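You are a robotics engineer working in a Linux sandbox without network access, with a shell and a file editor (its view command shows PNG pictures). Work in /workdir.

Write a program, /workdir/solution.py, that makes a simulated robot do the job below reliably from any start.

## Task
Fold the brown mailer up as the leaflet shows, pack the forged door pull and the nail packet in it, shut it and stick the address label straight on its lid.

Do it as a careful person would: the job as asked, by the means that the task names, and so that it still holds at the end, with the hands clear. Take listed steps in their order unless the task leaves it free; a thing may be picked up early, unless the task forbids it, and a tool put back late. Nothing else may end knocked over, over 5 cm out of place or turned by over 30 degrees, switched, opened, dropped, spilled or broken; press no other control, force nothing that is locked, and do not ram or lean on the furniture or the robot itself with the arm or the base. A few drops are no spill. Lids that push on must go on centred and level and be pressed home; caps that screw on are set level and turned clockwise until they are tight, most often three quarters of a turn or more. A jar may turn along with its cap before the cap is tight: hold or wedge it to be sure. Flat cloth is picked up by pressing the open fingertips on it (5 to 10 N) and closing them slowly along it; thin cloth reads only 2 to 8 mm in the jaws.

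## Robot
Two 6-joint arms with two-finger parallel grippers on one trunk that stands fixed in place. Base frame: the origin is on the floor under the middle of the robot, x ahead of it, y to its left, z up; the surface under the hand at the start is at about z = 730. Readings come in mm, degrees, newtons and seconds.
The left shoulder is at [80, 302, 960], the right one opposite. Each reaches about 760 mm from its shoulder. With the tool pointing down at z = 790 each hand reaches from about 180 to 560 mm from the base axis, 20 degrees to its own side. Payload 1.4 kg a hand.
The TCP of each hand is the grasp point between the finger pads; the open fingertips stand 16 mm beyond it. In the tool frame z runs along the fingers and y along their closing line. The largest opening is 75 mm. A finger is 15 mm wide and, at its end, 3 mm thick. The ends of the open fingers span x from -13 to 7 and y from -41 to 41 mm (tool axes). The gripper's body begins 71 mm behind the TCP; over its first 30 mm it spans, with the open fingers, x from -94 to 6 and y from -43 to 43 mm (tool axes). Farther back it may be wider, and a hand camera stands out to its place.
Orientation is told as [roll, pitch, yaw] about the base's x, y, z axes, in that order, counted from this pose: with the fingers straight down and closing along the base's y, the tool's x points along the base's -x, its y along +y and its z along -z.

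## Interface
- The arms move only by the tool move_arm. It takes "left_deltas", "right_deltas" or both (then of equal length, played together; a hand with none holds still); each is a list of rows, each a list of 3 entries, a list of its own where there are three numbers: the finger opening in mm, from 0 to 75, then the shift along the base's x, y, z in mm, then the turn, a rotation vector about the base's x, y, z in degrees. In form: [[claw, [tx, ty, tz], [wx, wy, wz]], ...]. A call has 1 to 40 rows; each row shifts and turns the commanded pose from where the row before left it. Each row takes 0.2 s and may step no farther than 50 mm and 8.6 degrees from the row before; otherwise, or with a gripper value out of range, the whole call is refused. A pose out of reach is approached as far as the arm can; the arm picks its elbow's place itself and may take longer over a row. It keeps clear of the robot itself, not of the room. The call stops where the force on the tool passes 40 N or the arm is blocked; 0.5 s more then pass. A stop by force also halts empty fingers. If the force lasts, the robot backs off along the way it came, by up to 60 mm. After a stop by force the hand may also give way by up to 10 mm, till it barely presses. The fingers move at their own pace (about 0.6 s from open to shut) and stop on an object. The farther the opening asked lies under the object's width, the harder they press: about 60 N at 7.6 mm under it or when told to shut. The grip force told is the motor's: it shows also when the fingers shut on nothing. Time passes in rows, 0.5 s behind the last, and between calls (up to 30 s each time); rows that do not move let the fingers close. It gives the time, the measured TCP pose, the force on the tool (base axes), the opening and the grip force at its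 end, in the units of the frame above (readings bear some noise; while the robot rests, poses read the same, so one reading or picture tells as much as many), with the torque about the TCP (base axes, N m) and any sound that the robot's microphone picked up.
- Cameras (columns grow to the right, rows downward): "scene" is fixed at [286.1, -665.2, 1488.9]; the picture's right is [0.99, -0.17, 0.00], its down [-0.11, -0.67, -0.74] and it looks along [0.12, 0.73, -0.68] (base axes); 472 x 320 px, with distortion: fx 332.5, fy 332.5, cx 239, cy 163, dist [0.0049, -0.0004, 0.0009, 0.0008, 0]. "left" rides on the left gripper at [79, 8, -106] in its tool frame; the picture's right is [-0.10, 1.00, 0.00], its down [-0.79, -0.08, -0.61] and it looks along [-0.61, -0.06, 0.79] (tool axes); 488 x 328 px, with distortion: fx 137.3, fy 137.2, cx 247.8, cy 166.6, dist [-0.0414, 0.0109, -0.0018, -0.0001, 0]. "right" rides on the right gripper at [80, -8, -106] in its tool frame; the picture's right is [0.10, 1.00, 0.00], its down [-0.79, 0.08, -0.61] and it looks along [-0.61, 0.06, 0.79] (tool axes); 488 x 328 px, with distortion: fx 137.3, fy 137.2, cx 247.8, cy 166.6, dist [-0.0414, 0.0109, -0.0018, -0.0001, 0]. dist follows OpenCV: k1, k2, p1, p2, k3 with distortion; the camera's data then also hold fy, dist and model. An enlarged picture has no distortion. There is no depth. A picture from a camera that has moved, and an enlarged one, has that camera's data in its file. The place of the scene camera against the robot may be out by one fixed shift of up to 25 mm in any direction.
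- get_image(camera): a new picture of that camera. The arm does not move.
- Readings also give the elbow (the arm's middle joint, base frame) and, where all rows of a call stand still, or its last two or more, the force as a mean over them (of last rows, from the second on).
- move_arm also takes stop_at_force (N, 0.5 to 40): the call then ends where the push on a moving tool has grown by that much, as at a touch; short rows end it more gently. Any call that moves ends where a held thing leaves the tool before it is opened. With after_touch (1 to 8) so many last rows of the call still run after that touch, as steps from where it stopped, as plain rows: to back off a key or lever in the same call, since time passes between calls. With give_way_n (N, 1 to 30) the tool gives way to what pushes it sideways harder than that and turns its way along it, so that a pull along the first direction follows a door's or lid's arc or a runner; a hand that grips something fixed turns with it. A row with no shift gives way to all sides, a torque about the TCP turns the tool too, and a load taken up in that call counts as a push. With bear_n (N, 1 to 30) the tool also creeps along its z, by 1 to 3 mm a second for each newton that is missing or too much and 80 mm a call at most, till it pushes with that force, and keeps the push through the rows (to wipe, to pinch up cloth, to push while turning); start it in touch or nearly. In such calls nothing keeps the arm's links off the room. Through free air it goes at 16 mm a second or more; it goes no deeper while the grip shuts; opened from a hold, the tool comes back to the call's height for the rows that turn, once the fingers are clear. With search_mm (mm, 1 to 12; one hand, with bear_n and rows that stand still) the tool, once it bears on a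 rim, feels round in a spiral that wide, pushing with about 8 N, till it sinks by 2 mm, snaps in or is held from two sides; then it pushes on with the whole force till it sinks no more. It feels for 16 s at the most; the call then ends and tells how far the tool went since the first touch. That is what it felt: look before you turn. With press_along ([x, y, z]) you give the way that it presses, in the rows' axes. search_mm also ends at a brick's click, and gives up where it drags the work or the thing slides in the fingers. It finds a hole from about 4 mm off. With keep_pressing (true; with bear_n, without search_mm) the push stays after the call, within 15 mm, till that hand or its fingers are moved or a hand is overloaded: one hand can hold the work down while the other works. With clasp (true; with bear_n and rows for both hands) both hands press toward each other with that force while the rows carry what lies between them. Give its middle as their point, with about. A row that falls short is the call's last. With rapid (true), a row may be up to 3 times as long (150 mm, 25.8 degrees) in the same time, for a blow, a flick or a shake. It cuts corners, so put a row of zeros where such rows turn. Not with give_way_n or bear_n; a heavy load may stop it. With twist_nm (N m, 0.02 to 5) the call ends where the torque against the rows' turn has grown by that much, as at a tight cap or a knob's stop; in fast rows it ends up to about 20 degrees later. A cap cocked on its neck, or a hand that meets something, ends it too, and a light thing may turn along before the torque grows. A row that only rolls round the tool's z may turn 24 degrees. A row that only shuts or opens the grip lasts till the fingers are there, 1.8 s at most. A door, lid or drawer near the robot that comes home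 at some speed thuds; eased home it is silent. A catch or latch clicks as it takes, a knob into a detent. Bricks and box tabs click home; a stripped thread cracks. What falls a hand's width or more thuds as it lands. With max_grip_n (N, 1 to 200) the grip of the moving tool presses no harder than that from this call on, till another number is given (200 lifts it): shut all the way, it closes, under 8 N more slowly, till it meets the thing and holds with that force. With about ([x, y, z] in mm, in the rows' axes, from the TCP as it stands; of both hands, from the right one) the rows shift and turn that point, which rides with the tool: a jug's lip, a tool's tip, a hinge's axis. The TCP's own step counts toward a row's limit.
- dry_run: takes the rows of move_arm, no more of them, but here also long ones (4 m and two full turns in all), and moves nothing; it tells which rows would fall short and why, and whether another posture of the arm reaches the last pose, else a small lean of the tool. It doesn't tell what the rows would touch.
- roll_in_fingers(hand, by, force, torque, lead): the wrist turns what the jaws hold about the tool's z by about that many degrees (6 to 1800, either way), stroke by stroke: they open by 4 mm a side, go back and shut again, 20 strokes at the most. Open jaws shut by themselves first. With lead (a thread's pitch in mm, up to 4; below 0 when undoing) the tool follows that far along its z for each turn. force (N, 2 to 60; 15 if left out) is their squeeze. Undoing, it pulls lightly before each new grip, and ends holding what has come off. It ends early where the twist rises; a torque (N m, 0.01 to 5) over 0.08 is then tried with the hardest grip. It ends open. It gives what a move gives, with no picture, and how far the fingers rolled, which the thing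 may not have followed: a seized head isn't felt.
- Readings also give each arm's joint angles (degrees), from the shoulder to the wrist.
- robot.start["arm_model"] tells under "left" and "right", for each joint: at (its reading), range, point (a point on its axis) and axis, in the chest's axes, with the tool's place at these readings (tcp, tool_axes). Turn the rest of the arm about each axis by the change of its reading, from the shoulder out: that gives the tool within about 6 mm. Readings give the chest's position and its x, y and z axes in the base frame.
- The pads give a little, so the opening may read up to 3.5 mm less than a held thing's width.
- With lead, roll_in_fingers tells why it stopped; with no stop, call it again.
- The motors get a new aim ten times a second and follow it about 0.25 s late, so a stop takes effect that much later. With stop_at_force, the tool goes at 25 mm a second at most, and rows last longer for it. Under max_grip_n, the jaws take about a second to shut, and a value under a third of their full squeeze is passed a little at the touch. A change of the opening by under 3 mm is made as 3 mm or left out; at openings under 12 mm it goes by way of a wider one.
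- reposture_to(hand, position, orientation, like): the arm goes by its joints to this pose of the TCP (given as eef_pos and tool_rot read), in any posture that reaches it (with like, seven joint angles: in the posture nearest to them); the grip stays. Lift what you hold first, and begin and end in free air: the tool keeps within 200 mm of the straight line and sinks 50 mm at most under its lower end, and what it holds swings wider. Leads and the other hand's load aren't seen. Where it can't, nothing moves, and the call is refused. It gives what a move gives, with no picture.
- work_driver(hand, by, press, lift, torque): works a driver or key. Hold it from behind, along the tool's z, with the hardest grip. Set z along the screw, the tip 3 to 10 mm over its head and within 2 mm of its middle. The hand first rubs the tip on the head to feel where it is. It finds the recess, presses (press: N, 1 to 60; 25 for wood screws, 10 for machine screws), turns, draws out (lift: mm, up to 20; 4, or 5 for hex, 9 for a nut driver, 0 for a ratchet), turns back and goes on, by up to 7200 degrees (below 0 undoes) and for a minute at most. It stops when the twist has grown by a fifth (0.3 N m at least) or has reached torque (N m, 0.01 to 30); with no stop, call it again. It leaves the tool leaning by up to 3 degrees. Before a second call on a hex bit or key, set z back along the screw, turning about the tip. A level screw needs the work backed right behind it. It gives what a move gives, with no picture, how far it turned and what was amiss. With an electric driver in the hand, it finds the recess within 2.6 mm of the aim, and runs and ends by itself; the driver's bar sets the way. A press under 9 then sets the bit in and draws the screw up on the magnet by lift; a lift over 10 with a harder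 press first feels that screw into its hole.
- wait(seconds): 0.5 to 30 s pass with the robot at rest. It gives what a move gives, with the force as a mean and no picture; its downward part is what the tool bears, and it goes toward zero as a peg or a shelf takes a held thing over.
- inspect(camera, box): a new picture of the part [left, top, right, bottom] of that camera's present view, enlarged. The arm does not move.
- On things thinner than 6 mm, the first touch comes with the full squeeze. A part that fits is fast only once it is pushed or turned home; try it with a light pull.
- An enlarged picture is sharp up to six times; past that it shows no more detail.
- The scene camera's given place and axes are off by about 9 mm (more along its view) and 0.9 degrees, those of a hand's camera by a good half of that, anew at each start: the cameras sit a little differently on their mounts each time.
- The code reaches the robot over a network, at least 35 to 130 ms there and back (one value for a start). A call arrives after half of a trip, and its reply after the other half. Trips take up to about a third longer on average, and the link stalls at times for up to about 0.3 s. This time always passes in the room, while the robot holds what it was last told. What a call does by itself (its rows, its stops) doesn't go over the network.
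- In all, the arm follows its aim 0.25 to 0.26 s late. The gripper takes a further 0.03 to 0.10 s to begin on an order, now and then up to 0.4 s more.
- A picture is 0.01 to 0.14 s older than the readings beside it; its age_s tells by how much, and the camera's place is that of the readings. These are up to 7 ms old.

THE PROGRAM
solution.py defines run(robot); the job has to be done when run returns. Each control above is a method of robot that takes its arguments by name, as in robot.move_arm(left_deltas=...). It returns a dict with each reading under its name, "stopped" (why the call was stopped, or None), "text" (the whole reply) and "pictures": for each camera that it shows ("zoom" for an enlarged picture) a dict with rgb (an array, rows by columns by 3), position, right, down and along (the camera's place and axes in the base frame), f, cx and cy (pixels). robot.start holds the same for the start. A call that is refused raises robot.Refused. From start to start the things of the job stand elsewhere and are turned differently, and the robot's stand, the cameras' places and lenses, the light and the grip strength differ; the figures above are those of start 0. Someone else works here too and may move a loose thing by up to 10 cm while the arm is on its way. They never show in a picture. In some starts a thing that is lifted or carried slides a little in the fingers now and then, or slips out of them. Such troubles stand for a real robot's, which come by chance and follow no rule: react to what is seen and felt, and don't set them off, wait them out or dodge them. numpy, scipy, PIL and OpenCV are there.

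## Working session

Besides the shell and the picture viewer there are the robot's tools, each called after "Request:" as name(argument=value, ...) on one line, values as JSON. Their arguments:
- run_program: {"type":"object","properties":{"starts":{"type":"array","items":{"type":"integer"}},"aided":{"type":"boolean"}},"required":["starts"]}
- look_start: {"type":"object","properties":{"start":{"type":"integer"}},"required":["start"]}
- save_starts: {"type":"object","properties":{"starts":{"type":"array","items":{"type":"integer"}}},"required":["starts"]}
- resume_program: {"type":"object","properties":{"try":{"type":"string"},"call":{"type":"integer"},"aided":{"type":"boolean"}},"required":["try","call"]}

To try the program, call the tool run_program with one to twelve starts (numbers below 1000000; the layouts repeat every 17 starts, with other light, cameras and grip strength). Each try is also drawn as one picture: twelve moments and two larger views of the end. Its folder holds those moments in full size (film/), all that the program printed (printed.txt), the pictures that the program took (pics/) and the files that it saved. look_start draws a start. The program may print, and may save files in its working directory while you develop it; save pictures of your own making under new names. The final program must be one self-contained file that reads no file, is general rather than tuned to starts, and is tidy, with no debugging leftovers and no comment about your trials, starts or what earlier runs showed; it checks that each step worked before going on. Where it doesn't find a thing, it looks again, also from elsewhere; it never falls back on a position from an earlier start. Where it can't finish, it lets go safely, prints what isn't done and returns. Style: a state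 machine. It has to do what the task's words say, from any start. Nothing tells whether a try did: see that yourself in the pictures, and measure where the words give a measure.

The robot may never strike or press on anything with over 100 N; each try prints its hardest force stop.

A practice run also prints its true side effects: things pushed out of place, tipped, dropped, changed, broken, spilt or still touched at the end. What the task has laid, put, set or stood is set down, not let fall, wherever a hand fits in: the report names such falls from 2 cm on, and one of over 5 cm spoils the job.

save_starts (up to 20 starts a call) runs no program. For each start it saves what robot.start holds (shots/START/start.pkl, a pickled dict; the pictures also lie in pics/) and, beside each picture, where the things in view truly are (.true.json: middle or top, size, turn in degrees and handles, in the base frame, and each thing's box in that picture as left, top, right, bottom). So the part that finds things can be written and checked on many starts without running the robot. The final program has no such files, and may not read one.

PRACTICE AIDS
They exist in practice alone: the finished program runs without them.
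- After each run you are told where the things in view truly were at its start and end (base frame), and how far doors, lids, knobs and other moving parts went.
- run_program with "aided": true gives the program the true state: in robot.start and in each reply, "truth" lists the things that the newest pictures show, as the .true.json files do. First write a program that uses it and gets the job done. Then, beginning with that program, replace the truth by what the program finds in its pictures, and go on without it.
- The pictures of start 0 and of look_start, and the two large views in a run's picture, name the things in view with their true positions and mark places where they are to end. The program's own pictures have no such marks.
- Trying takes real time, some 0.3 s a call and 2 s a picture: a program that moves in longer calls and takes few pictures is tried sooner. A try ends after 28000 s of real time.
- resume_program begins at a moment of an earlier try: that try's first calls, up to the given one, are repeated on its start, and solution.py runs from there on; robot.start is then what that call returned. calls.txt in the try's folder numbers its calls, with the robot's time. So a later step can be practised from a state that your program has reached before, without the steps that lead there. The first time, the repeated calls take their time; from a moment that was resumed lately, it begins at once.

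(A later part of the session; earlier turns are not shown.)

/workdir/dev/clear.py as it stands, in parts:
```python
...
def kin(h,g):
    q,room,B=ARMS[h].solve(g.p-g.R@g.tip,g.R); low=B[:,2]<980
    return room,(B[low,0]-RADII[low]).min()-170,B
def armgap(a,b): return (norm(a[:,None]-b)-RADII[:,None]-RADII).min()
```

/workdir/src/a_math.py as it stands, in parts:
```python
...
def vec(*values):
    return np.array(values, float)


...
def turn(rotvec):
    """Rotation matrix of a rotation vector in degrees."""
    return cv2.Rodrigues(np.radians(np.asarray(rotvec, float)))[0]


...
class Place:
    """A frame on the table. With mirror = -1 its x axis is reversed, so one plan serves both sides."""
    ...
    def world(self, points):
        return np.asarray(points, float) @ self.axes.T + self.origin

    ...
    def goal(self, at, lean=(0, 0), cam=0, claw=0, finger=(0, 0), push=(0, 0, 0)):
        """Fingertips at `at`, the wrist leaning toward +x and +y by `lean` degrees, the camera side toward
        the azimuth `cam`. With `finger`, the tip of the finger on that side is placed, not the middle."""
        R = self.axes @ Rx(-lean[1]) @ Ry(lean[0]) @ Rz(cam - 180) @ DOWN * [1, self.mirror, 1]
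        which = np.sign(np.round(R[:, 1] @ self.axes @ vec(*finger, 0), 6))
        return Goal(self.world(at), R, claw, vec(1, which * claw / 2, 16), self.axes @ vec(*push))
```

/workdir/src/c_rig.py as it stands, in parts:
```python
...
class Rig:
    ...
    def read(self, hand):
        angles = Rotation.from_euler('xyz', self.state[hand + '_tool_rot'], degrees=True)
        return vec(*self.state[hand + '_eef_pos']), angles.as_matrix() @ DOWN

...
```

```bash
cd /workdir; cat src/c_rig.py src/d_mailer.py dev/h.py
```

```text
# ---------------------------------------------------------------- moving

class Rig:
    """Both arms, moved by goals."""

    def __init__(self, robot):
        self.robot, self.state = robot, robot.start
        self.arms = {h: Arm(robot.start, h) for h in HANDS}
        self.command = {h: self.read(h) for h in HANDS}
        self.claw = {h: float(np.clip(round(self.width(h)), 0, 75)) for h in HANDS}
        self.goal = {}

    def read(self, hand):
        angles = Rotation.from_euler('xyz', self.state[hand + '_tool_rot'], degrees=True)
        return vec(*self.state[hand + '_eef_pos']), angles.as_matrix() @ DOWN

    def pose(self, hand, loaded=False):
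        return self.arms[hand].truly(*self.read(hand), self.force(hand) * loaded)

    def tip(self, hand, loaded=False):
        p, R = self.pose(hand, loaded)
        return p + R @ self.goal[hand].tip

    def force(self, hand):
        return vec(*self.state[hand + '_wrist_force'])

    def width(self, hand):
        return self.state[hand + '_gripper_width']

    def rows(self, paths, speed, spin):
        """Cuts the paths, played together, into rows; gives the rows and the pose after each."""
        now = dict(self.command)
        rows, poses = {h: [] for h in paths}, {h: [] for h in paths}
        for i in range(max(map(len, paths.values()))):
            goals = {h: path[min(i, len(path) - 1)] for h, path in paths.items()}
            ends = {h: self.arms[h].reading(goal) for h, goal in goals.items()}
            steps = {h: (p - now[h][0], turn_of(R @ now[h][1].T)) for h, (p, R) in ends.items()}
            count = int(max(max(norm(d) / speed, norm(w) / spin) for d, w in steps.values())) + 1
            for h, (d, w) in steps.items():
                for k in range(1, count + 1):
                    rows[h].append([float(goals[h].claw), (d / count).tolist(), (w / count).tolist()])
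                    poses[h].append((now[h][0] + d * k / count, turn(w * k / count) @ now[h][1]))
                now[h] = ends[h]
        return rows, poses

    def move(self, paths, speed=30, spin=7, **options):
        """Plays a list of goals for each hand named; speed and spin are mm and degrees a row."""
        rows, poses = self.rows(paths, speed, spin)
        self.goal.update({h: path[-1] for h, path in paths.items()})
        for first in range(0, len(next(iter(rows.values()))), 40):
            part = slice(first, first + 40)
            self.state = self.robot.move_arm(**{h + '_deltas': rows[h][part] for h in paths}, **options)
            short = [f'{key} {self.state[key]}' for key in self.state if 'out of reach' in key]
            for h in paths:
                self.command[h], self.claw[h] = poses[h][part][-1], rows[h][part][-1][0]
            if self.state['stopped'] or short:
                self.command.update({h: self.read(h) for h in paths})
                raise Trouble(self.state['stopped'] or short[0])

    def go(self, hand, *goals, **options):
        self.move({hand: list(goals)}, **options)

    def follow(self, paths, speed=6, limit=18, every=2, again=1):
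        """Plays paths against a load: after every few goals, the aim is moved by what the tips still lack."""
        bias = {h: np.zeros(3) for h in paths}
        count = max(map(len, paths.values()))
        for first in [*range(0, count, every), *[count] * again]:
            part = {h: path[first:first + every] or path[-1:] for h, path in paths.items()}
            self.move({h: [g._replace(p=g.p + bias[h]) for g in goals] for h, goals in part.items()}, speed)
            for h, goals in part.items():
                total = bias[h] + 0.8 * (goals[-1].p - self.tip(h))
                bias[h] = total * min(1, limit / max(norm(total), 1e-6))

    def press(self, goals, force):
        """Lowers each hand from its goal till it bears with this force; gives how far each aim was lowered."""
        depth = {h: 0.0 for h in goals}
        for _ in range(10):
            self.move({h: [g._replace(p=g.p - depth[h] * UP)] for h, g in goals.items()}, speed=3)
            light = [h for h in goals if self.force(h)[2] < force]
            if not light:
                return depth
            for h in light:
                depth[h] += np.clip((force + 4 - self.force(h)[2]) / 4, 1.5, 2.5)
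        raise Trouble('no surface under the fingers')

    def grip(self, hand, claw):
        self.goal[hand] = self.goal[hand]._replace(claw=claw)
        self.claw[hand] = claw
        self.state = self.robot.move_arm(**{hand + '_deltas': [[float(claw), [0, 0, 0], [0, 0, 0]]] * 2})
        return self.width(hand)

    def wait(self, seconds):
        self.state = self.robot.wait(seconds=seconds)


# ---------------------------------------------------------------- the mailer

# In its own frame the blank lies flat, x along the long walls and y toward the lid.
# For each panel: the one it hangs on, the way it points, and how far out its hinge lies.
CARD = 2.6
HINGES = {'front': ('base', (0, -1), 54), 'back': ('base', (0, 1), 54),
          'lid': ('back', (0, 1), 105), 'tuck': ('lid', (0, 1), 209.5)}
for sign, mark in ((1, '+'), (-1, '-')):
    HINGES.update({name + mark: (parent, (sign, 0), distance) for name, parent, distance in (
        ('front ear', 'front', 85), ('back ear', 'back', 85), ('wing', 'lid', 77.3), ('outer', 'base', 88.2),
        ('top', 'outer' + mark, 139.4), ('inner', 'top' + mark, 146))})


def folded(panel, points, angles):
    """Where points of a panel, given on the flat blank with z from the card's middle, lie at these hinge angles."""
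    points = np.array(points, float)
    while panel != 'base':
        parent, way, distance = HINGES[panel]
        way = vec(*way, 0)
        points = (points - distance * way) @ turn(np.cross(way, UP) * angles.get(panel, 0)).T + distance * way
        panel = parent
    return points + CARD / 2 * UP


def both(half):
    return vec(*half, *[(-x, y) for x, y in half[::-1]])


PANELS = {'base': both([(88.2, -54), (88.2, 54)]),
          'front': both([(0, -94.3), (7.6, -97.4), (10.7, -105), (85, -105), (85, -54)]),
          'back': both([(85, 54), (85, 105)]),
          'lid': both([(77.3, 105), (77.3, 209.5)]),
          'tuck': both([(72.5, 209.5), (72.5, 233), (71, 241), (66.6, 247.4), (60, 251.8), (52.5, 253.3)])}
EAR = vec((85, 57.3), (131, 57.3), (134.7, 61), (134.7, 87), (110.5, 100.7), (85, 103))
for sign, mark in ((1, '+'), (-1, '-')):
    PANELS.update({name + mark: np.array(outline, float) * [sign, 1] for name, outline in (
        ('front ear', EAR * [1, -1]), ('back ear', EAR),
        ('wing', [(77.3, 107.3), (85, 109), (97.5, 118), (108, 132), (118.7, 151), (118.7, 187.5), (77.3, 201.5)]),
        ('outer', [(88.2, -55.3), (139.4, -55.3), (139.4, 55.3), (88.2, 55.3)]),
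        ('top', [(139.4, -51.3), (146, -51), (146, 51), (139.4, 51.3)]),
        ('inner', [(146, -51), (195, -48), (195, 48), (146, 51)]))})


# ================= dev harness (not part of the final program) =================
import pickle, traceback, os
np.set_printoptions(precision=1, suppress=True, linewidth=200)
def plain(o):
    if isinstance(o, tuple) and hasattr(o, '_fields'): return ('@t', type(o).__name__, [plain(v) for v in o])
    if isinstance(o, dict): return {k: plain(v) for k, v in o.items() if k not in ('pictures', 'truth')}
    if isinstance(o, (list, tuple)): return type(o)(plain(v) for v in o)
    if isinstance(o, Spy): return ('@r',)
    if type(o).__name__ in globals() and hasattr(o, '__dict__') and not isinstance(o, type):
        if type(o).__name__ == 'Rig' and plain.rig: return ('@rig',)
        if type(o).__name__ == 'Rig': plain.rig = True
        return ('@o', type(o).__name__, plain(o.__dict__))
    return o
def fancy(o, robot):
    if isinstance(o, tuple) and o and isinstance(o[0], str) and o[0].startswith('@'):
        if o[0] == '@r': return robot
        if o[0] == '@rig': return fancy.rig
        if o[0] == '@t': return globals()[o[1]](*[fancy(v, robot) for v in o[2]])
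        x = object.__new__(globals()[o[1]])
        if o[1] == 'Rig': fancy.rig = x
        x.__dict__.update(fancy(o[2], robot)); return x
    if isinstance(o, dict): return {k: fancy(v, robot) for k, v in o.items()}
    if isinstance(o, (list, tuple)): return type(o)(fancy(v, robot) for v in o)
    return o
class Spy:
    def __init__(s, robot):
        s.r = robot; s.start = robot.start; s.Refused = robot.Refused; s.n = 0; s.truth = {}; s.log = []; s.last = robot.start; s.tag = ''; s.note(robot.start)
    def note(s, r):
        for t in r.get('truth', []): s.truth[t['name'].replace('brown mailer ', '')] = t
    def __getattr__(s, name):
        f = getattr(s.r, name)
        def call(**k):
            s.n += 1; r = f(**k)
            if r.get('pictures'):
                s.note(r); s.log.append(dict(n=s.n, tag=s.tag, cam=k.get('camera'), pic=list(r['pictures'].values())[0], truth=r.get('truth'), all=dict(s.truth), state={a: b for a, b in s.last.items() if a not in ('pictures', 'truth', 'text', 'arm_model')}))
            elif 't' in r: s.last = r
            for a in r:
                if 'sound' in a or 'heard' in a or 'microphone' in a: print('   ~', s.n, a, r[a])
            return r
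        return call
def say(job, tag, hand=None, place=None, cam='scene', half=200):
    spy = job.rig.robot; spy.tag = tag; o = ''
    if cam == 'scene':
        p = spy.scene; X = vec(*spy.truth['brown mailer']['centre']) + [0, 0, 50] - p['position']; z = X @ p['along']
        w = p['f'] * half / z; H, W = p['rgb'].shape[:2]; h = w * H / W
        u = np.clip(p['cx'] + p['f'] * (X @ p['right']) / z, w, W - w); v = np.clip(p['cy'] + p['f'] * (X @ p['down']) / z, h, H - h)
        spy.inspect(camera='scene', box=[int(u - w), int(v - h), int(u + w), int(v + h)])
    elif cam: spy.get_image(camera=cam)
    m = spy.truth['brown mailer']; P = Place(m['centre'], m['yaw'], place.mirror if place else 1)
    for h in ([hand] if isinstance(hand, str) else hand or []): o += f" {h[0]}{P.local(job.rig.tip(h))}{np.round(P.local(job.rig.tip(h, True))).astype(int)} F{np.round(job.rig.force(h) @ P.axes).astype(int)} g{job.rig.width(h)}"
    print(f"#{spy.n} {spy.last['t']:.0f}s {tag}{o} |", ' '.join(f"{''.join(w[0] for w in n.split())}{t['now']:.0f}" for n, t in spy.truth.items() if 'now' in t and abs(t['now']) > 2.5), [int(c) for c in m['centre']], int(m['yaw']), m['tilt'] or '')
def run(robot):
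    spy = Spy(robot)
    try:
        if RESUME:
            ck = pickle.load(open(f'/workdir/runs/{RESUME[0]}/ck_{RESUME[1]}.pkl', 'rb')); job = fancy(ck['job'], spy); state = ck['state']
            spy.n, spy.scene, spy.truth = ck['n'], ck['scene'], ck['truth']; spy.last = job.rig.state
            for f in os.listdir(f'/workdir/runs/{RESUME[0]}'):
                if f.startswith('ck_') and pickle.load(open(f'/workdir/runs/{RESUME[0]}/{f}', 'rb'))['n'] <= spy.n: open(f, 'wb').write(open(f'/workdir/runs/{RESUME[0]}/{f}', 'rb').read())
        else:
            spy.scene = robot.start['pictures']['scene']; job = Job(spy); state = job.FIRST
        while state and state != STOP:
            plain.rig = False; pickle.dump(dict(job=plain(job), state=state, n=spy.n, scene=spy.scene, truth=spy.truth), open(f'ck_{spy.n}.pkl', 'wb'))
            print(f'== {state} @{spy.n}'); spy.tag = state; state = job.step(state)
        plain.rig = False; pickle.dump(dict(job=plain(job), state=state, n=spy.n, scene=spy.scene, truth=spy.truth), open(f'ck_{spy.n}.pkl', 'wb')); print(f'== {state} @{spy.n}')
    except Exception as e:
        print(''.join(traceback.format_exception(e)[-4:]) if not isinstance(e, Trouble) else f'TROUBLE #{spy.n} {e} line {[f.lineno for f in traceback.extract_tb(e.__traceback__)]}')
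        if isinstance(e, Trouble): say(job, 'end', list(job.rig.goal), Place((0, 0), 0, getattr(job, 'm', 1)))
    finally:
        pickle.dump(spy.log, open('log.pkl', 'wb'))
```

```bash
cd /workdir; cat dev/x_job.py
```

```text
CAL={'left':([-.38,-1.21,.26,1.38,-.67,-.44],[0,.05,.21,.22,0,0],[9.5,.1,-.29,-4.7]),'right':([.16,-1.27,.43,-.29,.56,-2.98],[0,.04,.12,.36,.02,0],[2.6,1.8,.06,-4.2])}
def arc(hinge, sense, r, a, lift=0.0):
    """Point (across, z) at radius r on a panel raised by a degrees, `lift` off its outer face."""
    return hinge + sense * (r * cos(a) + lift * sin(a)), 1.3 + r * sin(a) - lift * cos(a)
def fits(rig, paths):
    """least room to the limits, least gap between the arms, least x"""
    n = max(map(len, paths.values())); B = {}; room = []
    for h, path in paths.items():
        path = list(path) + [path[-1]] * (n - len(path))
        q, r, B[h] = rig.arms[h].solve(np.array([g.p - g.R @ g.tip for g in path]), np.array([g.R for g in path])); room.append(r.min())
    gap = (norm(B['left'][:, :, None] - B['right'][:, None]) - RADII[:, None] - RADII).min() if len(B) == 2 else 99
    return min(room), gap, min((b[..., 0] - RADII).min() for b in B.values())
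class Job:
    FIRST = 'lay'
    def __init__(s, robot):
        s.rig = Rig(robot)
        s.cal()
        s.F, s.K, s.m = 'left', 'right', 1
    def cal(s):
        for h, (off, sag, b) in CAL.items():
            a = s.rig.arms[h]; a.offset, a.sag, a.shift, a.yaw = vec(*off), vec(*sag), vec(b[0], b[1], b[3]) + np.cross(np.radians(b[2]) * UP, [-15, -78, 0]), b[2]
    def step(s, state): s.cal(); return getattr(s, state)()
    def box(s, mirror=1, tag='look', hand=None, cam='scene'):
        say(s, tag, hand, Place((0, 0), 0, mirror), cam); m = s.rig.robot.truth['brown mailer']; return Place(m['centre'], m['yaw'], mirror)
    def angle(s, name): return s.rig.robot.truth[name]['now']
    def drag(s, to, points):
        rig = s.rig; B = s.box(); dyaw = wrap(to.yaw - B.yaw)
        def at(h, t, z, push=np.zeros(3)):
            p = Place(B.xy + t * (to.xy - B.xy), B.yaw + t * dyaw).world([*points[h], z]); home = Place(p, azimuth(rig.arms[h].shoulder - p))
            return home.goal((0, 0, z), lean=(4, 0))._replace(push=push)
        print(fits(rig, {h: [at(h, t, 0) for t in (0, .5, 1)] for h in HANDS}))
        rig.move({h: [at(h, 0, 70), at(h, 0, 12)] for h in HANDS})
        n = int(max(norm(at(h, 1, 0).p - at(h, 0, 0).p) for h in HANDS) / 35) + 2
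        rig.move({h: [at(h, 0, 2, -18 * UP)] for h in HANDS}, speed=4)
        say(s, 'pressed', HANDS)
        rig.move({h: [at(h, k / n, 2, -18 * UP + 10 * unit(at(h, k / n, 0).p - at(h, (k - 1) / n, 0).p)) for k in range(1, n + 2)] for h in HANDS}, speed=10)
        say(s, 'end', HANDS)
        rig.move({h: [at(h, 1 + 1 / n, 8), at(h, 1 + 1 / n, 70)] for h in HANDS})
    def lay(s):
        s.drag(Place((385, 50), -180), {'left': (-110, -80), 'right': (110, 80)})
        return 'front_lift'
    def front_lift(s):
        rig, F, K = s.rig, s.F, s.K; P = s.box(s.m)
        hold = lambda z, push=(0, 0, 0): P.goal((0, 5, z), lean=(0, -25), push=push)
        lift = lambda y, z, push=(0, 0, 0): P.goal((0, y, z), lean=(0, 10), claw=36, finger=(0, 1), push=push)
        rig.move({F: [hold(70), hold(9)], K: [lift(264, 70), lift(262, 9)]})
        rig.go(F, hold(3), hold(2, (0, 0, -20)), speed=5)
        d = rig.press({K: lift(260, 3)}, 6)[K] - 3; s.z0 = z0 = rig.tip(K)[2] - TABLE + .7; print('z0', z0, d, rig.force(K))
        rig.go(K, lift(253, -d, (0, -12, 0)), speed=4); say(s, 'push', HANDS, P)
        def chain(u):
            a = np.cumsum([u, .73 * u, .2 * u]); L = vec(51, 104.5, 43.8)
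            return lift(54 + L @ cos(a), 1.3 + L @ sin(a), (0, -11 * cos(a[2]), -11 * sin(a[2])))
        for U in ((3, 6, 9), (12, 16, 20), (24, 28), (32, 35)):
            rig.go(K, *[chain(u) for u in U], speed=8); say(s, f'u{U[-1]}', HANDS, P)
        rig.go(K, lift(190, 200), lift(240, 200), speed=20); say(s, 'rel', HANDS, P)
        return 'front_under'
    def front_under(s):
        rig, F, K = s.rig, s.F, s.K; P = s.box(s.m)
        tilt = lambda z, push=(0, 0, 0): P.goal((0, 170, z), lean=(0, 10), push=push)
        under = lambda y, z, lean=50: P.goal((24, y, z), lean=(0, -lean))
        rig.move({F: [P.goal((0, 0, 40), lean=(0, -25)), under(-130, 90), under(-130, 30)], K: [tilt(130), tilt(100), tilt(90)]})
        rig.go(K, tilt(3), tilt(3, (0, 0, -8)), speed=12); say(s, 'tilt', HANDS, P)
        rig.go(F, under(-115, 7), under(-78, 7), speed=10); say(s, 'under', HANDS, P)
        hold = lambda z, push=(0, 0, 0): P.goal((24, 15, z), lean=(0, 40), push=push)
        rig.go(K, tilt(50), hold(60), speed=20); say(s, 'free', HANDS, P)
        rig.go(K, hold(3), hold(2, (0, 0, -25)), speed=8); say(s, 'hold', HANDS, P)
        return 'front_fold'
    def front_fold(s):
        rig, F, K = s.rig, s.F, s.K; X = 24; P = s.box(s.m, 'rel')
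        if s.angle('front wall') < 10: raise Trouble('not up')
        lift = lambda y, z, lean=45: P.goal((X, y, z), lean=(0, -lean))
        rig.follow({F: [lift(*arc(-54, -1, 36, a, 4)) for a in (45, 60, 75)]}, again=0); say(s, '75', HANDS, P)
        s.crease(F, P, -1, X)
        rig.go(F, lift(*arc(-54, -1, 42, 140, 4), 25), lift(*arc(-54, -1, 42, 115, 4), 35), lift(-70, 50), lift(-80, 85), speed=10); say(s, 'rel')
        rig.go(K, P.goal((X, 20, 20), lean=(0, 40)), P.goal((X, 120, 170), lean=(0, 40)))
        return 'back_wall'
    def crease(s, hand, P, e, X):
        rig = s.rig
        at = lambda a, lean, r=43: P.goal((X, *arc(54 * e, e, r, a, 3)), lean=(0, e * lean))
        rig.follow({hand: [at(90, 45, 40), at(105, 42, 41), at(120, 35), at(132, 28), at(140, 24)]}, limit=22); say(s, '140', HANDS, P)
        P = s.box(s.m); rig.follow({hand: [at(140, 24)]}, limit=22)
        bias = rig.goal[hand].p - at(140, 24).p
        for a in (148, 156, 162, 164, 164):
            g = at(a, 22); rig.go(hand, g._replace(p=g.p + bias), speed=4); rig.wait(1.5)
            bias = bias + .7 * (g.p - rig.tip(hand)); bias *= min(1, 25 / norm(bias))
            if a in (156, 162): say(s, f'{a}', hand, P)
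        rig.wait(8); say(s, 'held', hand, P)
    def again(s):
        rig, F, K = s.rig, s.F, s.K; P = s.box(s.m, 'free'); X = 24
        hold = lambda z, push=(0, 0, 0): P.goal((X, 25, z), lean=(0, 40), push=push)
        rig.go(K, hold(60), hold(9), speed=20); rig.go(K, hold(3), hold(2, (0, 0, -20)), speed=8)
        lift = lambda y, z, lean=45: P.goal((X, y, z), lean=(0, -lean))
        rig.go(F, lift(-90, 70), lift(-80, 42))
        s.crease(F, P, -1, X)
        rig.go(F, lift(*arc(-54, -1, 42, 140, 4), 25), lift(*arc(-54, -1, 42, 115, 4), 35), lift(-70, 50), lift(-80, 85), speed=10); say(s, 'rel')
        rig.go(K, P.goal((X, 20, 20), lean=(0, 40)), P.goal((X, 120, 170), lean=(0, 40)))
        s.twice = True
        return 'back_wall'
    def take_front(s, hand, P, x, lean, cam):
        g = lambda z, claw: P.goal((x + (z - 12) * np.tan(np.radians(lean)), -55.5 - z * 0.1, z), lean=(lean, -6), cam=cam, claw=claw)
        s.rig.go(hand, g(80, 44), g(60, 44)); s.rig.go(hand, g(12, 44), speed=12); print('grip', s.rig.grip(hand, 0))
    def back_wall(s):
        if not hasattr(s, 'twice'): return 'again'
        rig, F, K = s.rig, s.F, s.K; P = s.box(s.m, 'free')
        hold = lambda z, push=(0, 0, 0): P.goal((0, 5, z), lean=(0, -20), push=push)
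        jaw = lambda y, z, lean: P.goal((0, y, z), lean=(0, lean), claw=50, finger=(0, 1))
        rig.move({F: [hold(90), hold(9)], K: [jaw(268, 150, 35), jaw(266, 30, 35)]})
        rig.go(F, hold(3), hold(2, (0, 0, -28)), speed=5)
        rig.go(K, jaw(262, 7, 38), jaw(238, 6, 45), speed=10); say(s, 'under', HANDS, P)
        rig.goal[K] = rig.goal[K]._replace(tip=vec(1, 0, 16)); print(rig.grip(K, 0)); say(s, 'grip', HANDS, P)
        t = P.local(rig.tip(K)); ell = np.hypot(t[1] - 208, t[2] - 16); print('ell', ell)
        def chain(a, pull):
            e = max(45, a + 5)
            return P.goal((0, 54 + 153 * cos(a) + ell * cos(e), 1.3 + 153 * sin(a) + ell * sin(e)), lean=(0, 90 - e), push=(0, pull * cos(a), pull * sin(a)))
        for A in ((12, 20, 30), (40, 50, 60), (70, 80, 90)):
            rig.go(K, *[chain(a, 12) for a in A], speed=12); say(s, f'a{A[-1]}', HANDS, P)
        rig.wait(3)
        rig.go(K, chain(70, 0)); rig.grip(K, 50)
        rig.go(K, P.goal((0, 125, 215), lean=(0, 20), claw=50), P.goal((0, 230, 200), lean=(0, 35))); say(s, 'rel', HANDS, P)
        return 'back_fold'
    def back_fold(s):
        rig, F, K = s.rig, s.F, s.K; P = s.box(s.m, 'free')
        low = lambda y, z, lean, push=0: P.goal((0, y, z), lean=(0, lean), push=(0, 0, -push))
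        rig.go(K, low(215, 80, 50), low(160, 25, 55), low(100, 14, 55), speed=20); say(s, '100', HANDS, P)
        pusher = lambda r, a, lean=55: P.goal((0, *arc(54, 1, r, a, 4)), lean=(0, lean))
        rig.follow({K: [pusher(36, a) for a in (40, 55, 70, 85)]}, again=0)
        rig.follow({K: [pusher(40, a, l) for a, l in ((100, 50), (112, 48), (124, 45), (134, 42))]}, again=1, limit=22); rig.wait(4); say(s, '134', HANDS, P)
        rig.go(K, pusher(40, 110, 48), pusher(40, 85, 50), pusher(40, 58, 52), speed=12)
        rig.go(F, low(2, 15, -22), low(-22, 75, -28), low(-75, 75, -30), speed=20); P = s.box(s.m, 'left')
        rig.go(F, low(-75, 30, -32), low(-60, 9, -32), speed=20); rig.go(F, low(-58, 0, -32), low(-58, -1, -32, 20), speed=5); say(s, 'stop', HANDS, P)
        s.crease(K, P, 1, 0)
        rig.go(K, pusher(42, 145, 25), pusher(40, 125, 40), pusher(38, 105, 50), low(80, 35, 50), speed=10); say(s, 'rel', K, P)
        rig.move({K: [low(130, 30, 55), low(230, 40, 50), low(280, 200, 30)], F: [low(-64, 10, -32), low(-90, 50, -30), low(-100, 120, -20)]}, speed=20); say(s, 'done', F, P)
        return 'turn_box'
    def wall_grip(s, P, x, lean, cam, z=14, claw=0, up=0):
        return P.goal((x + (z - 14) * np.tan(np.radians(lean)), -54.5, z + up), lean=(lean, -2), cam=cam, claw=claw)
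    def carry(s, hand, to, x, lean, cam):
        rig = s.rig; B = s.box(); dyaw = wrap(to.yaw - B.yaw)
        rig.go(hand, s.wall_grip(B, x, lean, cam, 90, 44), s.wall_grip(B, x, lean, cam, 62, 44)); rig.go(hand, s.wall_grip(B, x, lean, cam, 14, 44), speed=12); print('grip', rig.grip(hand, 0))
        rig.go(hand, *[s.wall_grip(Place(B.xy + t * (to.xy - B.xy), B.yaw + t * dyaw), x, lean, cam, up=3 * (t < 1)) for t in (0, .25, .5, .75, .99, 1)], speed=15, spin=5)
        rig.grip(hand, 40); rig.go(hand, s.wall_grip(to, x, lean, cam, 90, 40)); say(s, 'carried')
    def park(s, hand):
        return Place((300, 300 * SIDE[hand]), 180).goal((0, 0, 220), claw=s.rig.claw[hand])
    def turn_box(s):
        s.carry('left', Place((385, 40), -125), 0, 10, 0)
        s.rig.go('left', s.park('left')); s.rig.go('right', s.park('right'), Place((230, -80), 180).goal((0, 0, 240)))
        s.carry('right', Place((385, 40), -90), 0, 10, 0)
        s.W, s.H, s.m = 'left', 'right', -1
        return 'ears'
    def clamp(s, P, tip=0, z=14, claw=0, up=0, lean=-25, push=0):
        """H on the front wall, which leans out by `tip`"""
        return P.goal((-40 + (z - 14) * np.tan(np.radians(lean)), -54 - z * np.tan(np.radians(tip)), z + up), lean=(lean, -tip), cam=180, claw=claw, push=(0, 0, -push))
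    def ears(s):
        rig, W, H = s.rig, s.W, s.H; P = s.box(s.m); t = 90 - s.angle('front wall')
        rig.go(H, s.clamp(P, t, 100, 44), s.clamp(P, t, 62, 44)); rig.go(H, s.clamp(P, t, 14, 44), speed=12); print('grip', rig.grip(H, 0))
        rig.go(H, s.clamp(P, -1), s.clamp(P, -1, push=12), speed=5, spin=3); say(s, 'clamped', H, P)
        rig.go(W, P.goal((200, -90, 200), lean=(25, -10), cam=-120))
        for e, wall in ((-1, 'front'), (1, 'back')):
            P = s.box(s.m); th = s.angle(wall + ' wall'); a0 = s.angle(f"{'left' if s.m < 0 else 'right'} {wall} ear") - 22
            pose = dict(lean=(40, -22), cam=-120) if e < 0 else dict(lean=(32, -20), cam=-150)
            def push(a, off=4, r=38, up=0):
                h = 14 if e < 0 else np.interp(a, (10, 90, 145), (20, 15, 8))
                return P.goal(folded(wall + ' ear+', (85 + r, e * (54 + h), -off), {wall: th, wall + ' ear+': a}) + up * UP, **pose)
            if e < 0: rig.go(W, push(a0, up=90), push(a0))
            else: rig.go(W, P.goal((175, 60, 90), **pose), push(a0 + 15, r=75, up=8), push(a0, r=55), push(a0))
            rig.follow({W: [push(a) for a in np.arange(a0 + 25, 50, 22)]}, again=0, every=3); say(s, '45', HANDS, P)
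            rig.follow({W: [push(a) for a in (65, 85)]}, again=0); say(s, '85', HANDS, P)
            rig.follow({W: [push(a) for a in (100, 115, 130, 145)]}, every=2); say(s, '145', HANDS, P)
            rig.wait(9)
            rig.go(W, push(120), push(100), push(75), push(55), P.goal((140, e * 25, 25), **pose), speed=12); say(s, 'rel', HANDS, P)
            rig.go(W, P.goal((165, e * 25, 110), **pose))
        s.P = P
        return 'side'
    def side(s):
        rig, W, H, P = s.rig, s.W, s.H, s.P
        fin = lambda x, z, lean, claw=0, toward=-12: P.goal((x, -15, z), lean=(lean, toward), cam=-90, claw=claw, finger=(-1, 0))
        rig.go(W, fin(220, 120, 45), fin(220, 50, 45))
        rig.go(H, s.clamp(P, 4, lean=-33, up=22), speed=10); say(s, 'tilt', HANDS, P)
        rig.go(W, fin(205, 12, 50), fin(172, 10, 55), speed=10); say(s, 'under', HANDS, P)
        rig.go(H, s.clamp(P, -1), s.clamp(P, -1, push=15), speed=6, spin=3); say(s, 'hold', HANDS, P)
        return 'side_fold'
    def side_fold(s):
        rig, W, H = s.rig, s.W, s.H; P = s.box(s.m)
        fin = lambda x, z, lean, claw=0, toward=-24, y=-14: P.goal((x, y, z), lean=(lean, toward), cam=-90, claw=claw, finger=(-1, 0))
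        rig.follow({W: [fin(*arc(88.2, 1, 84, a, 4), 50, y=-15) for a in (20, 35, 50, 65, 78, 90)]}, again=0); say(s, '90', HANDS, P)
        over = lambda b, r=30: (86 - r * sin(b) + 4 * cos(b), 54 + r * cos(b) + 2 * sin(b))
        rig.go(W, fin(*over(0), 45, 54), speed=4)
        rig.follow({W: [fin(*over(b), lean, 54) for b, lean in ((20, 42), (40, 38), (60, 34), (80, 30))]}, again=0); say(s, 'b80', HANDS, P)
        rig.follow({W: [fin(*over(b), lean, 54) for b, lean in ((95, 24), (110, 18))]}, again=0); say(s, 'b110', HANDS, P)
        rig.go(W, fin(56, 34, 8, 54), speed=4); say(s, 'plunge', HANDS, P)
        rig.go(W, fin(60, 18, 0, 50), speed=4); say(s, 'plunge', HANDS, P)
        return 'seat'
    def seat(s):
        rig, W, H = s.rig, s.W, s.H; P = s.box(s.m)
        at = lambda z, claw, push=0, x=85: P.goal((x, -10, z), lean=(0, -22), cam=-90, claw=claw, push=(0, 0, -push))
        rig.go(W, at(11, 32), speed=3); say(s, 'near', W, P)
        rig.go(W, at(10, 22), at(13, 0), speed=2); say(s, 'shut', W, P)
        rig.go(W, at(15, 0), speed=2); rig.wait(8); say(s, 'shut', W, P)
        rig.go(W, at(14, 0), speed=1, max_grip_n=8); rig.wait(1); say(s, 'light', W, P); print(rig.state[W + '_grip_force'])
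        for z, f in ((11, 10), (8, 15), (6, 18)):
            rig.go(W, at(z, 0, f), speed=1); say(s, 'light', W, P)
        rig.go(W, at(7, 0), speed=1, max_grip_n=3); rig.wait(1); say(s, '3N', W, P); print(rig.state[W + '_grip_force'])
        rig.grip(W, 40); rig.go(W, at(70, 40), speed=10, max_grip_n=200); say(s, 'up', W, P)
        top = lambda z, push=0: P.goal((80, -3, z), lean=(22, 0), cam=0, claw=40, push=(0, 0, -push))
        rig.go(W, top(75)); rig.go(W, top(61), speed=5)
        for z, f in ((56, 6), (55, 14), (55, 22)):
            rig.go(W, top(z, f), speed=2); say(s, 'press', W, P)
        rig.go(W, top(80), speed=10)
        return 'second'
    def second(s):
        rig, W, H = s.rig, s.W, s.H; P = s.box(s.m)
        rig.go(H, s.clamp(P, -1), speed=5); rig.grip(H, 40); rig.go(H, s.clamp(P, 0, 100, 40)); say(s, 'free')
        rig.go(H, P.goal((-200, -90, 200), lean=(-25, -10), cam=-90))
        if s.m == 1: return 'pack'
        s.W, s.H, s.m = 'right', 'left', 1
        return 'ears'
    def thing(s, name, cam='scene'):
        s.rig.robot.get_image(camera=cam); t = s.rig.robot.truth[name]; return Place(t['centre'], t['yaw']), t
    def pack(s):
        rig, L = s.rig, 'left'; rig.go('right', Place((330, -200), 180).goal((0, 0, 200)))
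        for name, y, z, claw, side in (('forged door pull', 25, 13, 40, -9), ('nail packet', -16, 4, 58, 0)):
            I, t = s.thing(name); B = s.box(); best = None
            for flip in (0, 180):
                for cam in (0, 180):
                    for lean in (-30, -20, -10, 0, 10, 20, 30):
                        kw = dict(lean=(lean, side), cam=cam); J = Place(I.xy, I.yaw + flip)
                        r = min(fits(rig, {L: [J.goal((0, 0, z), **kw), J.goal((0, 0, 90), **kw), B.goal((0, y, z), **kw), B.goal((0, y, 90), **kw)]})[0], 15) - abs(lean) * .1
                        if best is None or r > best[0]: best = r, J, kw
            r, J, kw = best; print(name, r, J.yaw, kw)
            rig.go(L, rig.goal[L]._replace(p=vec(*rig.goal[L].p[:2], TABLE + 150)), J.goal((0, 0, 110), claw=75, **kw)); rig.robot.get_image(camera=L)
            rig.go(L, J.goal((0, 0, 50), claw=claw, **kw)); rig.robot.get_image(camera=L); f0 = rig.force(L)
            rig.go(L, J.goal((0, 0, z), claw=claw, **kw), speed=10); print('grip', rig.grip(L, 0))
            rig.go(L, J.goal((0, 0, z + 70), **kw), speed=15); rig.wait(1); print('force', f0, rig.force(L), rig.width(L)); rig.robot.get_image(camera=L)
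            rig.go(L, B.goal((-200, -15, z + 70), **kw), B.goal((-60, y - 15, z + 70), **kw), B.goal((0, y, z + 62), **kw), speed=20); say(s, 'over', L, B)
            rig.go(L, B.goal((0, y, z + 12), **kw), speed=10); rig.go(L, B.goal((0, y, z + 1), **kw), speed=3); say(s, 'down', L, B); print(rig.robot.truth[name])
            rig.grip(L, rig.width(L) + 14); rig.go(L, B.goal((0, y, 90), claw=rig.claw[L], **kw), B.goal((-60, -20, 110), claw=rig.claw[L], **kw), B.goal((-200, -40, 130), claw=rig.claw[L], **kw)); say(s, 'out'); print(rig.robot.truth[name])
        return 'wings'
```

```bash
cd /workdir; ./pv 062_start9; ls runs/062_start9 | head -30; tail -20 runs/062_start9/printed.txt; cat dev/clear.py; cat dev/mock2.py
```

```text
[(350, 'pack', 'scene'), (351, 'look', 'scene'), (353, 'look', 'left'), (355, 'look', 'left'), (360, 'look', 'left'), (362, 'over', 'scene'), (365, 'down', 'scene'), (368, 'out', 'scene'), (369, 'out', 'scene'), (370, 'look', 'scene'), (372, 'look', 'left'), (374, 'look', 'left'), (379, 'look', 'left'), (381, 'over', 'scene'), (384, 'down', 'scene'), (387, 'out', 'scene')]
calls.txt
ck_0.pkl
ck_141.pkl
ck_159.pkl
ck_196.pkl
ck_203.pkl
ck_218.pkl
ck_231.pkl
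ck_245.pkl
ck_251.pkl
ck_288.pkl
ck_29.pkl
ck_295.pkl
ck_310.pkl
ck_342.pkl
ck_348.pkl
ck_387.pkl
ck_39.pkl
ck_51.pkl
ck_7.pkl
ck_81.pkl
ck_99.pkl
film
film.png
log.pkl
pics
printed.txt
solution.py
== pack @348
#351 484s look | lfe90 rfe90 liw88 riw98 lwt91 rwt81 low89 row90 fw91 rbe90 lbe90 bw89 tf7 l-10 [408, 47, 731] -91 
forged door pull 15.0 -62.0 {'lean': (0, -9), 'cam': 180}
grip 9.3
force [-0.6 -0.1  2.4] [-0.5 -0.8 -3.9] 9.3
#362 500s over l[ 2.6 28.6 74.4][-1 25 73] F[-4 -5  0] g9.3 | lfe90 rfe90 liw88 riw98 lwt91 rwt81 low89 row90 fw91 rbe90 lbe90 bw89 tf7 l-10 [408, 47, 731] -91 
#365 504s down l[-0.8 25.6 18. ][-2 25 19] F[-3 -4  8] g9.3 | lfe90 rfe90 liw88 riw98 lwt91 rwt81 low89 row90 fw91 rbe90 lbe90 bw89 tf7 l-10 [408, 47, 731] -91 
{'name': 'forged door pull', 'centre': [433.0, 50.0, 747.0], 'size': [134.0, 29.0, 30.0], 'yaw': 88.0, 'tilt': 0, 'foot_top_z': [731.0, 762.0]}
#368 508s out | lfe90 rfe90 liw88 riw98 lwt91 rwt81 low89 row90 fw91 rbe90 lbe90 bw89 tf7 l-10 [408, 47, 731] -91 
{'name': 'forged door pull', 'centre': [433.0, 50.0, 747.0], 'size': [134.0, 29.0, 30.0], 'yaw': 88.0, 'tilt': 0, 'foot_top_z': [732.0, 762.0]}
#370 508s look | lfe90 rfe90 liw88 riw98 lwt91 rwt81 low89 row90 fw91 rbe90 lbe90 bw89 tf7 l-10 [408, 47, 731] -91 
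nail packet 15.0 -23.0 {'lean': (0, 0), 'cam': 180}
grip 35.7
force [-0.2 -0.4  2.2] [-0.2  0.9 -4.2] 35.7
#381 524s over l[  3.8 -11.2  66.2][  0 -15  65] F[-6 -6  0] g35.7 | lfe90 rfe90 liw88 riw98 lwt91 rwt81 low89 row90 fw91 rbe90 lbe90 bw89 tf7 l-10 [408, 47, 731] -91 
#384 527s down l[  0.9 -14.2  10.8][ -1 -15  12] F[-4 -5 11] g35.7 | lfe90 rfe90 liw88 riw98 lwt91 rwt81 low89 row90 fw91 rbe90 lbe90 bw89 tf7 l-10 [408, 47, 731] -91 
{'name': 'nail packet', 'centre': [394.0, 51.0, 742.0], 'size': [75.0, 36.0, 18.0], 'yaw': 89.0, 'tilt': 0, 'foot_top_z': [733.0, 751.0]}
#387 531s out | lfe90 rfe90 liw88 riw98 lwt91 rwt81 low89 row90 fw90 rbe90 lbe90 bw89 tf7 l-10 [407, 47, 731] -91 
{'name': 'nail packet', 'centre': [393.0, 51.0, 742.0], 'size': [75.0, 36.0, 18.0], 'yaw': 88.0, 'tilt': 0, 'foot_top_z': [733.0, 751.0]}
== wings @387
"""offline clearance: gripper point cloud against the hinged panels"""
import pickle, numpy as np
for f in ('a_math','b_arm','c_rig','d_mailer'): exec(open(f'/workdir/src/{f}.py').read())
from scipy.spatial import cKDTree
np.set_printoptions(precision=0, suppress=True, linewidth=200)
ST=pickle.load(open('/workdir/shots/9/start.pkl','rb')); ARMS={h:Arm(ST,h) for h in HANDS}
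def fill(poly,step=2.5):
    poly=np.array(poly,np.float32); lo,hi=poly.min(0),poly.max(0)
    G=[(x,y) for x in np.arange(lo[0],hi[0],step) for y in np.arange(lo[1],hi[1],step) if cv2.pointPolygonTest(poly,(float(x),float(y)),False)>0]
    for a,b in zip(poly,np.roll(poly,-1,0)): G+=list(np.linspace(a,b,int(norm(b-a)/step)+2))
    return np.array(G,float)
FLAT={n:np.c_[fill(p),np.zeros(len(fill(p)))] for n,p in PANELS.items()}
PLATE=fill([(7,16),(-5,16),(-20,-2),(-40,-25),(-55,-39),(-75,-50),(-93,-54),(-93,-74),(7,-74)],6)
def boxpts(a,b,step=8):
    G=np.array(np.meshgrid(*[np.linspace(l,h,int((h-l)/step)+2) for l,h in zip(a,b)])).reshape(3,-1).T
    return G[((G==a)|(G==b)).any(1)]
BODY=np.vstack([boxpts((-94,-43,-95),(6,43,-75)),boxpts((70,-15,-137),(100,15,-107)),boxpts((0,-5,-130),(70,5,-120)),[(-43+30*cos(a),30*sin(a),z) for a in range(0,360,15) for z in range(-160,-94,8)]])
def cloud(g):
    t=np.interp(-PLATE[:,1],[-16,0,10,22,38,55],[2,5,7,11,17,25])
    F=np.vstack([np.c_[PLATE[:,0],s*(g.claw/2+k*t),PLATE[:,1]] for s in(1,-1) for k in(0,1)])
    L=np.vstack([F,BODY]); return (L-g.tip)@g.R.T+g.p, L
class Scene:
    def __init__(s,angles): s.T={n:cKDTree(folded(n,p,angles)) for n,p in FLAT.items()}
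    def gaps(s,g,P,free=(),tipfree=12):
        """gap to each panel; for panels in free, points within tipfree of the tip level are ignored"""
        W,L=cloud(g); X=P.local(W); out={}
        for n,T in s.T.items():
            m=L[:,2]<16-tipfree if n in free else np.ones(len(L),bool)
            out[n]=T.query(X[m],distance_upper_bound=40)[0].min()-1.3
        return out,X
def kin(h,g):
    q,room,B=ARMS[h].solve(g.p-g.R@g.tip,g.R); low=B[:,2]<980
    return room,(B[low,0]-RADII[low]).min()-170,B
def armgap(a,b): return (norm(a[:,None]-b)-RADII[:,None]-RADII).min()
"""kinematic dry check of solution.py: python3 dev/mock2.py [x y yaw]  (box truth stays fixed)"""
import sys,pickle,json,os,numpy as np,runpy,io,contextlib,traceback
G=runpy.run_path('/workdir/solution.py'); G=G['run'].__globals__
class Refused(Exception): pass
class Mock:
    Refused=Refused
    def __init__(s,n=9):
        s.start=pickle.load(open(f'/workdir/shots/{n}/start.pkl','rb')); T={}
        for c in['scene','left','right']:
            for t in json.load(open(f'/workdir/shots/{n}/pics/000_{c}.true.json'))['things']: T[t['name']]=t
        s.A={h:G['Arm'](s.start,h) for h in G['HANDS']}; s.pics=s.start['pictures']; s.n=0
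        if G['RESUME']:
            ck=pickle.load(open(f"/workdir/runs/{G['RESUME'][0]}/ck_{G['RESUME'][1]}.pkl",'rb')); T=ck['truth']; rig=ck['job'][2]['rig'][2]; s.start.update(rig['state']); s.P=dict(rig['command']); s.n=ck['n']
        else: s.P={h:(np.array(s.start[h+'_eef_pos']),G['Rotation'].from_euler('xyz',s.start[h+'_tool_rot'],degrees=True).as_matrix()@G['DOWN']) for h in s.A}
        if len(sys.argv)>3: T['brown mailer'].update(centre=[float(sys.argv[1]),float(sys.argv[2]),731],yaw=float(sys.argv[3]))
        for t in T.values():
            if 'front wall' in t['name']: t['now']=max(t['now'],20)
        s.start['truth']=list(T.values()); s.r={k:v for k,v in s.start.items() if k!='arm_model'}; s.r['pictures']={}
    def move_arm(s,**k):
        s.r=dict(s.r); s.n+=1; H=[h for h in s.A if k.get(h+'_deltas')]; n=len(k[H[0]+'_deltas']); assert 1<=n<=40; bad={}
        for i in range(n):
            for h in H:
                c,d,w=k[h+'_deltas'][i]; assert 0<=c<=75 and np.linalg.norm(d)<=50.001 and np.linalg.norm(w)<=8.6,(c,d,w)
                s.P[h]=(s.P[h][0]+d,G['turn'](w)@s.P[h][1]); s.r[h+'_gripper_width']=max(c,2)
            S={h:s.A[h].solve(*s.P[h]) for h in s.A}; R=G['RADII']
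            v={'gap':(G['norm'](S['left'][2][:,None]-S['right'][2])-R[:,None]-R).min()+8}
            for h in H: v['room '+h]=S[h][1]-3; v['body '+h]=(S[h][2][:,0]-R+1000*(S[h][2][:,2]>980)).min()-160; v['table '+h]=(S[h][2][3:,2]-R[3:]).min()-730
            for a,b in v.items():
                if b<0 and b<bad.get(a,(0,))[0]: bad[a]=(round(b),S[a.split()[-1]][0].round() if 'room' in a else '')
        if bad: print('MOCK',s.n,[f.lineno-L0 for f in traceback.extract_stack() if f.filename.endswith('solution.py') and f.lineno>L0 and f.name not in('run','call','step')],bad,file=sys.stderr)
        for h in H:
            p,R=s.P[h]; s.r[h+'_eef_pos']=p.tolist(); s.r[h+'_tool_rot']=G['Rotation'].from_matrix(R@G['DOWN']).as_euler('xyz',degrees=True).tolist(); s.r[h+'_wrist_force']=[0,0,14]
        s.r['t']+=.6+.2*n; return s.r
    def setbox(s,P):
        for t in s.start['truth']:
            if t['name']=='brown mailer': t.update(centre=[*P.xy,731],yaw=P.yaw)
    def wait(s,seconds): s.n+=1; return s.r
    def get_image(s,camera): s.n+=1; return {'pictures':{camera:s.pics[camera]},'truth':s.start['truth']}
    def inspect(s,camera,box): s.n+=1; return {'pictures':{'zoom':s.pics[camera]},'truth':s.start['truth']}
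L0=sum(len(open(f'/workdir/src/{f}.py').readlines()) for f in('a_math','b_arm','c_rig','d_mailer'))
m=Mock(); os.chdir('/tmp')
for nm in('carry','drag'):
    def wrapm(f):
        def g(s,*a,**k):
            r=f(s,*a,**k); P=[x for x in a if isinstance(x,G['Place'])][0]; m.setbox(P); return r
        return g
    if hasattr(G['Job'],nm): setattr(G['Job'],nm,wrapm(getattr(G['Job'],nm)))
buf=io.StringIO()
with contextlib.redirect_stdout(buf): G['run'](m)
t=buf.getvalue(); print(t[t.find('File'):] if 'File' in t else '', [l for l in t.split('\n') if 'TROUBLE' in l or l.startswith('(')]); print('mock',m.n,'calls',round(m.r['t']),'s')
```

```bash
cd /workdir; ./pv 062_start9 3 0.9 353 355 360 372 374 387
```

```text
(no output)
```

View /workdir/v/m.png

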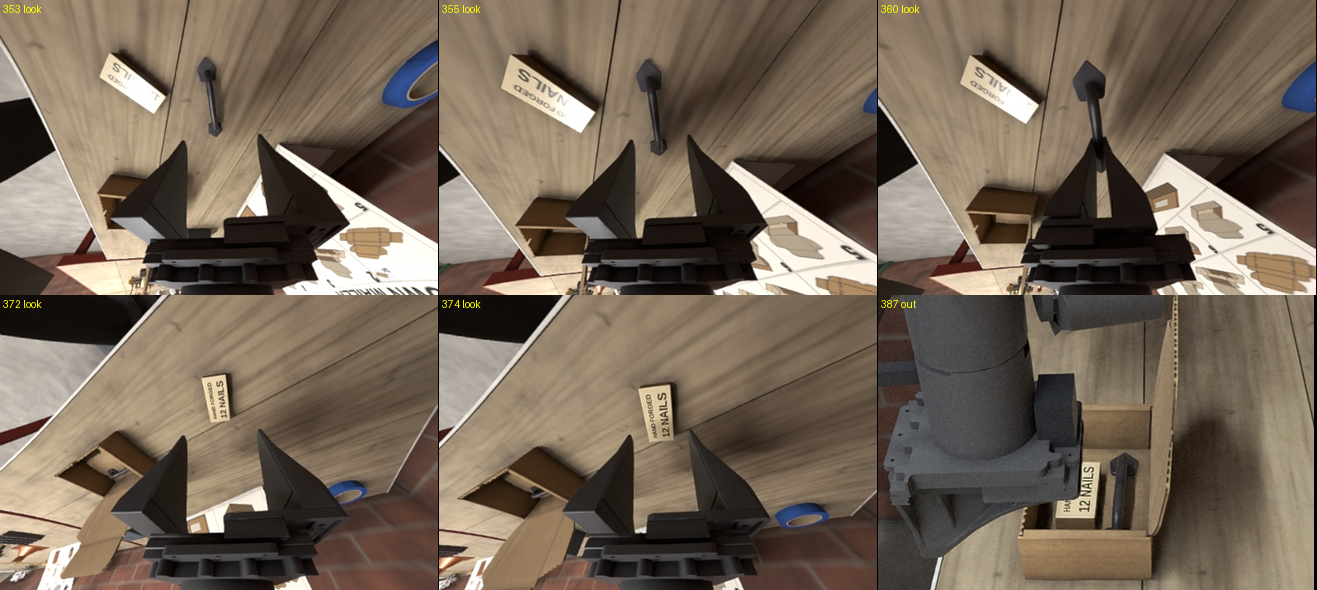

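```bash
cd /workdir
cat > /tmp/s1.py <<'E'
exec(open('/workdir/dev/clear.py').read())
def swing(g,P,point,axis,a):
    R=turn(P.axes@vec(*axis)*a*P.mirror); o=P.world(point); return g._replace(p=o+R@(g.p-o),R=R@g.R,push=R@g.push)
print(ARMS['left'].range.T)
for xy in ((385,45),(355,-40),(355,130),(410,45)):
  for m,W,H in ((-1,'left','right'),(1,'right','left')):
    P=Place(xy,-90,m); hg=P.goal((-55,-54.5,14),lean=(-30,0),cam=180); rh,bh,BH=kin(H,hg)
    o=f'{xy} {W} H room {rh:.0f} body {bh:.0f} |'
    for lean in (10,20,30,40):
        r=[];gp=[];bd=[]
        for a in (0,40,80,110):
            g=P.goal((100,54,52+62),lean=(lean,0),cam=0); g=swing(g,P,(77.3,54,0),(0,0,-1),a); g=swing(g,P,(0,54,52),(1,0,0),-5)
            room,b,B=kin(W,g); r.append(room); gp.append(armgap(B,BH)); bd.append(b)
        o+=f' L{lean}: {min(r):.0f}/{min(gp):.0f}/{min(bd):.0f}'
    o+=' clip'
    for lean in (25,35,45):
        r=[];gp=[]
        for x in (110,45):
            g=P.goal((x,42,52+62),lean=(lean,0),cam=0); g=swing(g,P,(0,54,52),(1,0,0),-5); room,b,B=kin(W,g); r.append(room); gp.append(armgap(B,BH))
        o+=f' L{lean}: {min(r):.0f}/{min(gp):.0f}'
    print(o); o='     tuck'
    for lean in (15,30,45,60):
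      for cam in (0,180):
        r=[];gp=[];bd=[]
        for t,ph in ((0,0),(30,-5),(60,-12),(85,-20)):
            g=P.goal((35,54,52+104.5+18),lean=(lean,0),cam=cam); g=swing(g,P,(0,54,156.5),(1,0,0),t); g=swing(g,P,(0,54,52),(1,0,0),ph)
            room,b,B=kin(W,g); r.append(room); gp.append(armgap(B,BH)); bd.append(b)
        o+=f' L{lean}c{cam}: {min(r):.0f}/{min(gp):.0f}/{min(bd):.0f}'
    print(o)
E
python3 /tmp/s1.py
```

```text
[[-148.  -88.    2.  -88.    2. -118.]
 [ 173.  118.  175.   88.  178.  118.]]
(385, 45) left H room 57 body 116 | L10: 24/58/138 L20: 29/57/117 L30: 34/47/100 L40: 37/33/87 clip L25: 33/40 L35: 36/60 L45: 38/75
     tuck L15c0: 21/-2/84 L15c180: 8/29/105 L30c0: 27/24/91 L30c180: 13/64/54 L45c0: 25/50/33 L45c180: 16/88/86 L60c0: 23/75/56 L60c180: 16/89/126
(385, 45) right H room 44 body 116 | L10: 18/71/138 L20: 28/64/117 L30: 37/50/100 L40: 46/33/87 clip L25: 33/48 L35: 43/64 L45: 45/80
     tuck L15c0: 12/11/84 L15c180: -4/35/105 L30c0: 33/37/91 L30c180: -1/74/62 L45c0: 31/60/42 L45c180: -1/91/91 L60c0: 23/80/63 L60c180: -6/92/128
(355, -40) left H room 38 body 86 | L10: 24/68/108 L20: 33/61/87 L30: 40/50/70 L40: 48/33/57 clip L25: 38/45 L35: 47/62 L45: 45/78
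     tuck L15c0: 20/6/54 L15c180: -5/38/75 L30c0: 36/32/61 L30c180: -2/74/33 L45c0: 28/59/14 L45c180: -2/90/61 L60c0: 19/80/34 L60c180: -8/90/98
(355, -40) right H room 49 body 86 | L10: 29/55/108 L20: 34/56/87 L30: 38/46/70 L40: 42/33/57 clip L25: 37/39 L35: 41/60 L45: 40/74
     tuck L15c0: 25/-3/54 L15c180: 5/26/75 L30c0: 22/21/61 L30c180: 11/61/25 L45c0: 19/48/5 L45c180: 13/88/56 L60c0: 18/73/26 L60c180: 14/89/95
(355, 130) left H room 67 body 86 | L10: 29/46/108 L20: 31/47/87 L30: 31/44/70 L40: 25/33/57 clip L25: 31/38 L35: 26/57 L45: 20/75
     tuck L15c0: 16/-8/54 L15c180: 12/16/-3 L30c0: 12/15/61 L30c180: 17/52/22 L45c0: 12/42/-2 L45c180: 26/87/58 L60c0: 18/67/26 L60c180: 21/90/103
(355, 130) right H room 32 body 86 | L10: 6/73/108 L20: 17/70/87 L30: 25/50/70 L40: 31/33/57 clip L25: 24/59 L35: 47/75 L45: 49/91
     tuck L15c0: -10/18/54 L15c180: -14/29/75 L30c0: 24/41/61 L30c180: -13/71/43 L45c0: 36/60/24 L45c180: -16/94/70 L60c0: 26/80/43 L60c180: -23/95/105
(410, 45) left H room 62 body 142 | L10: 20/61/163 L20: 25/58/142 L30: 30/48/125 L40: 33/33/112 clip L25: 29/41 L35: 32/60 L45: 35/76
     tuck L15c0: 17/0/109 L15c180: 9/32/130 L30c0: 29/26/116 L30c180: 14/67/79 L45c0: 30/52/57 L45c180: 16/88/112 L60c0: 26/78/81 L60c180: 17/89/152
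(410, 45) right H room 51 body 142 | L10: 12/73/163 L20: 23/65/142 L30: 32/50/125 L40: 41/33/112 clip L25: 26/50 L35: 38/65 L45: 44/82
     tuck L15c0: -2/13/109 L15c180: -2/34/130 L30c0: 26/39/116 L30c180: 1/74/86 L45c0: 34/60/66 L45c180: 0/92/116 L60c0: 27/80/87 L60c180: -5/93/153
```

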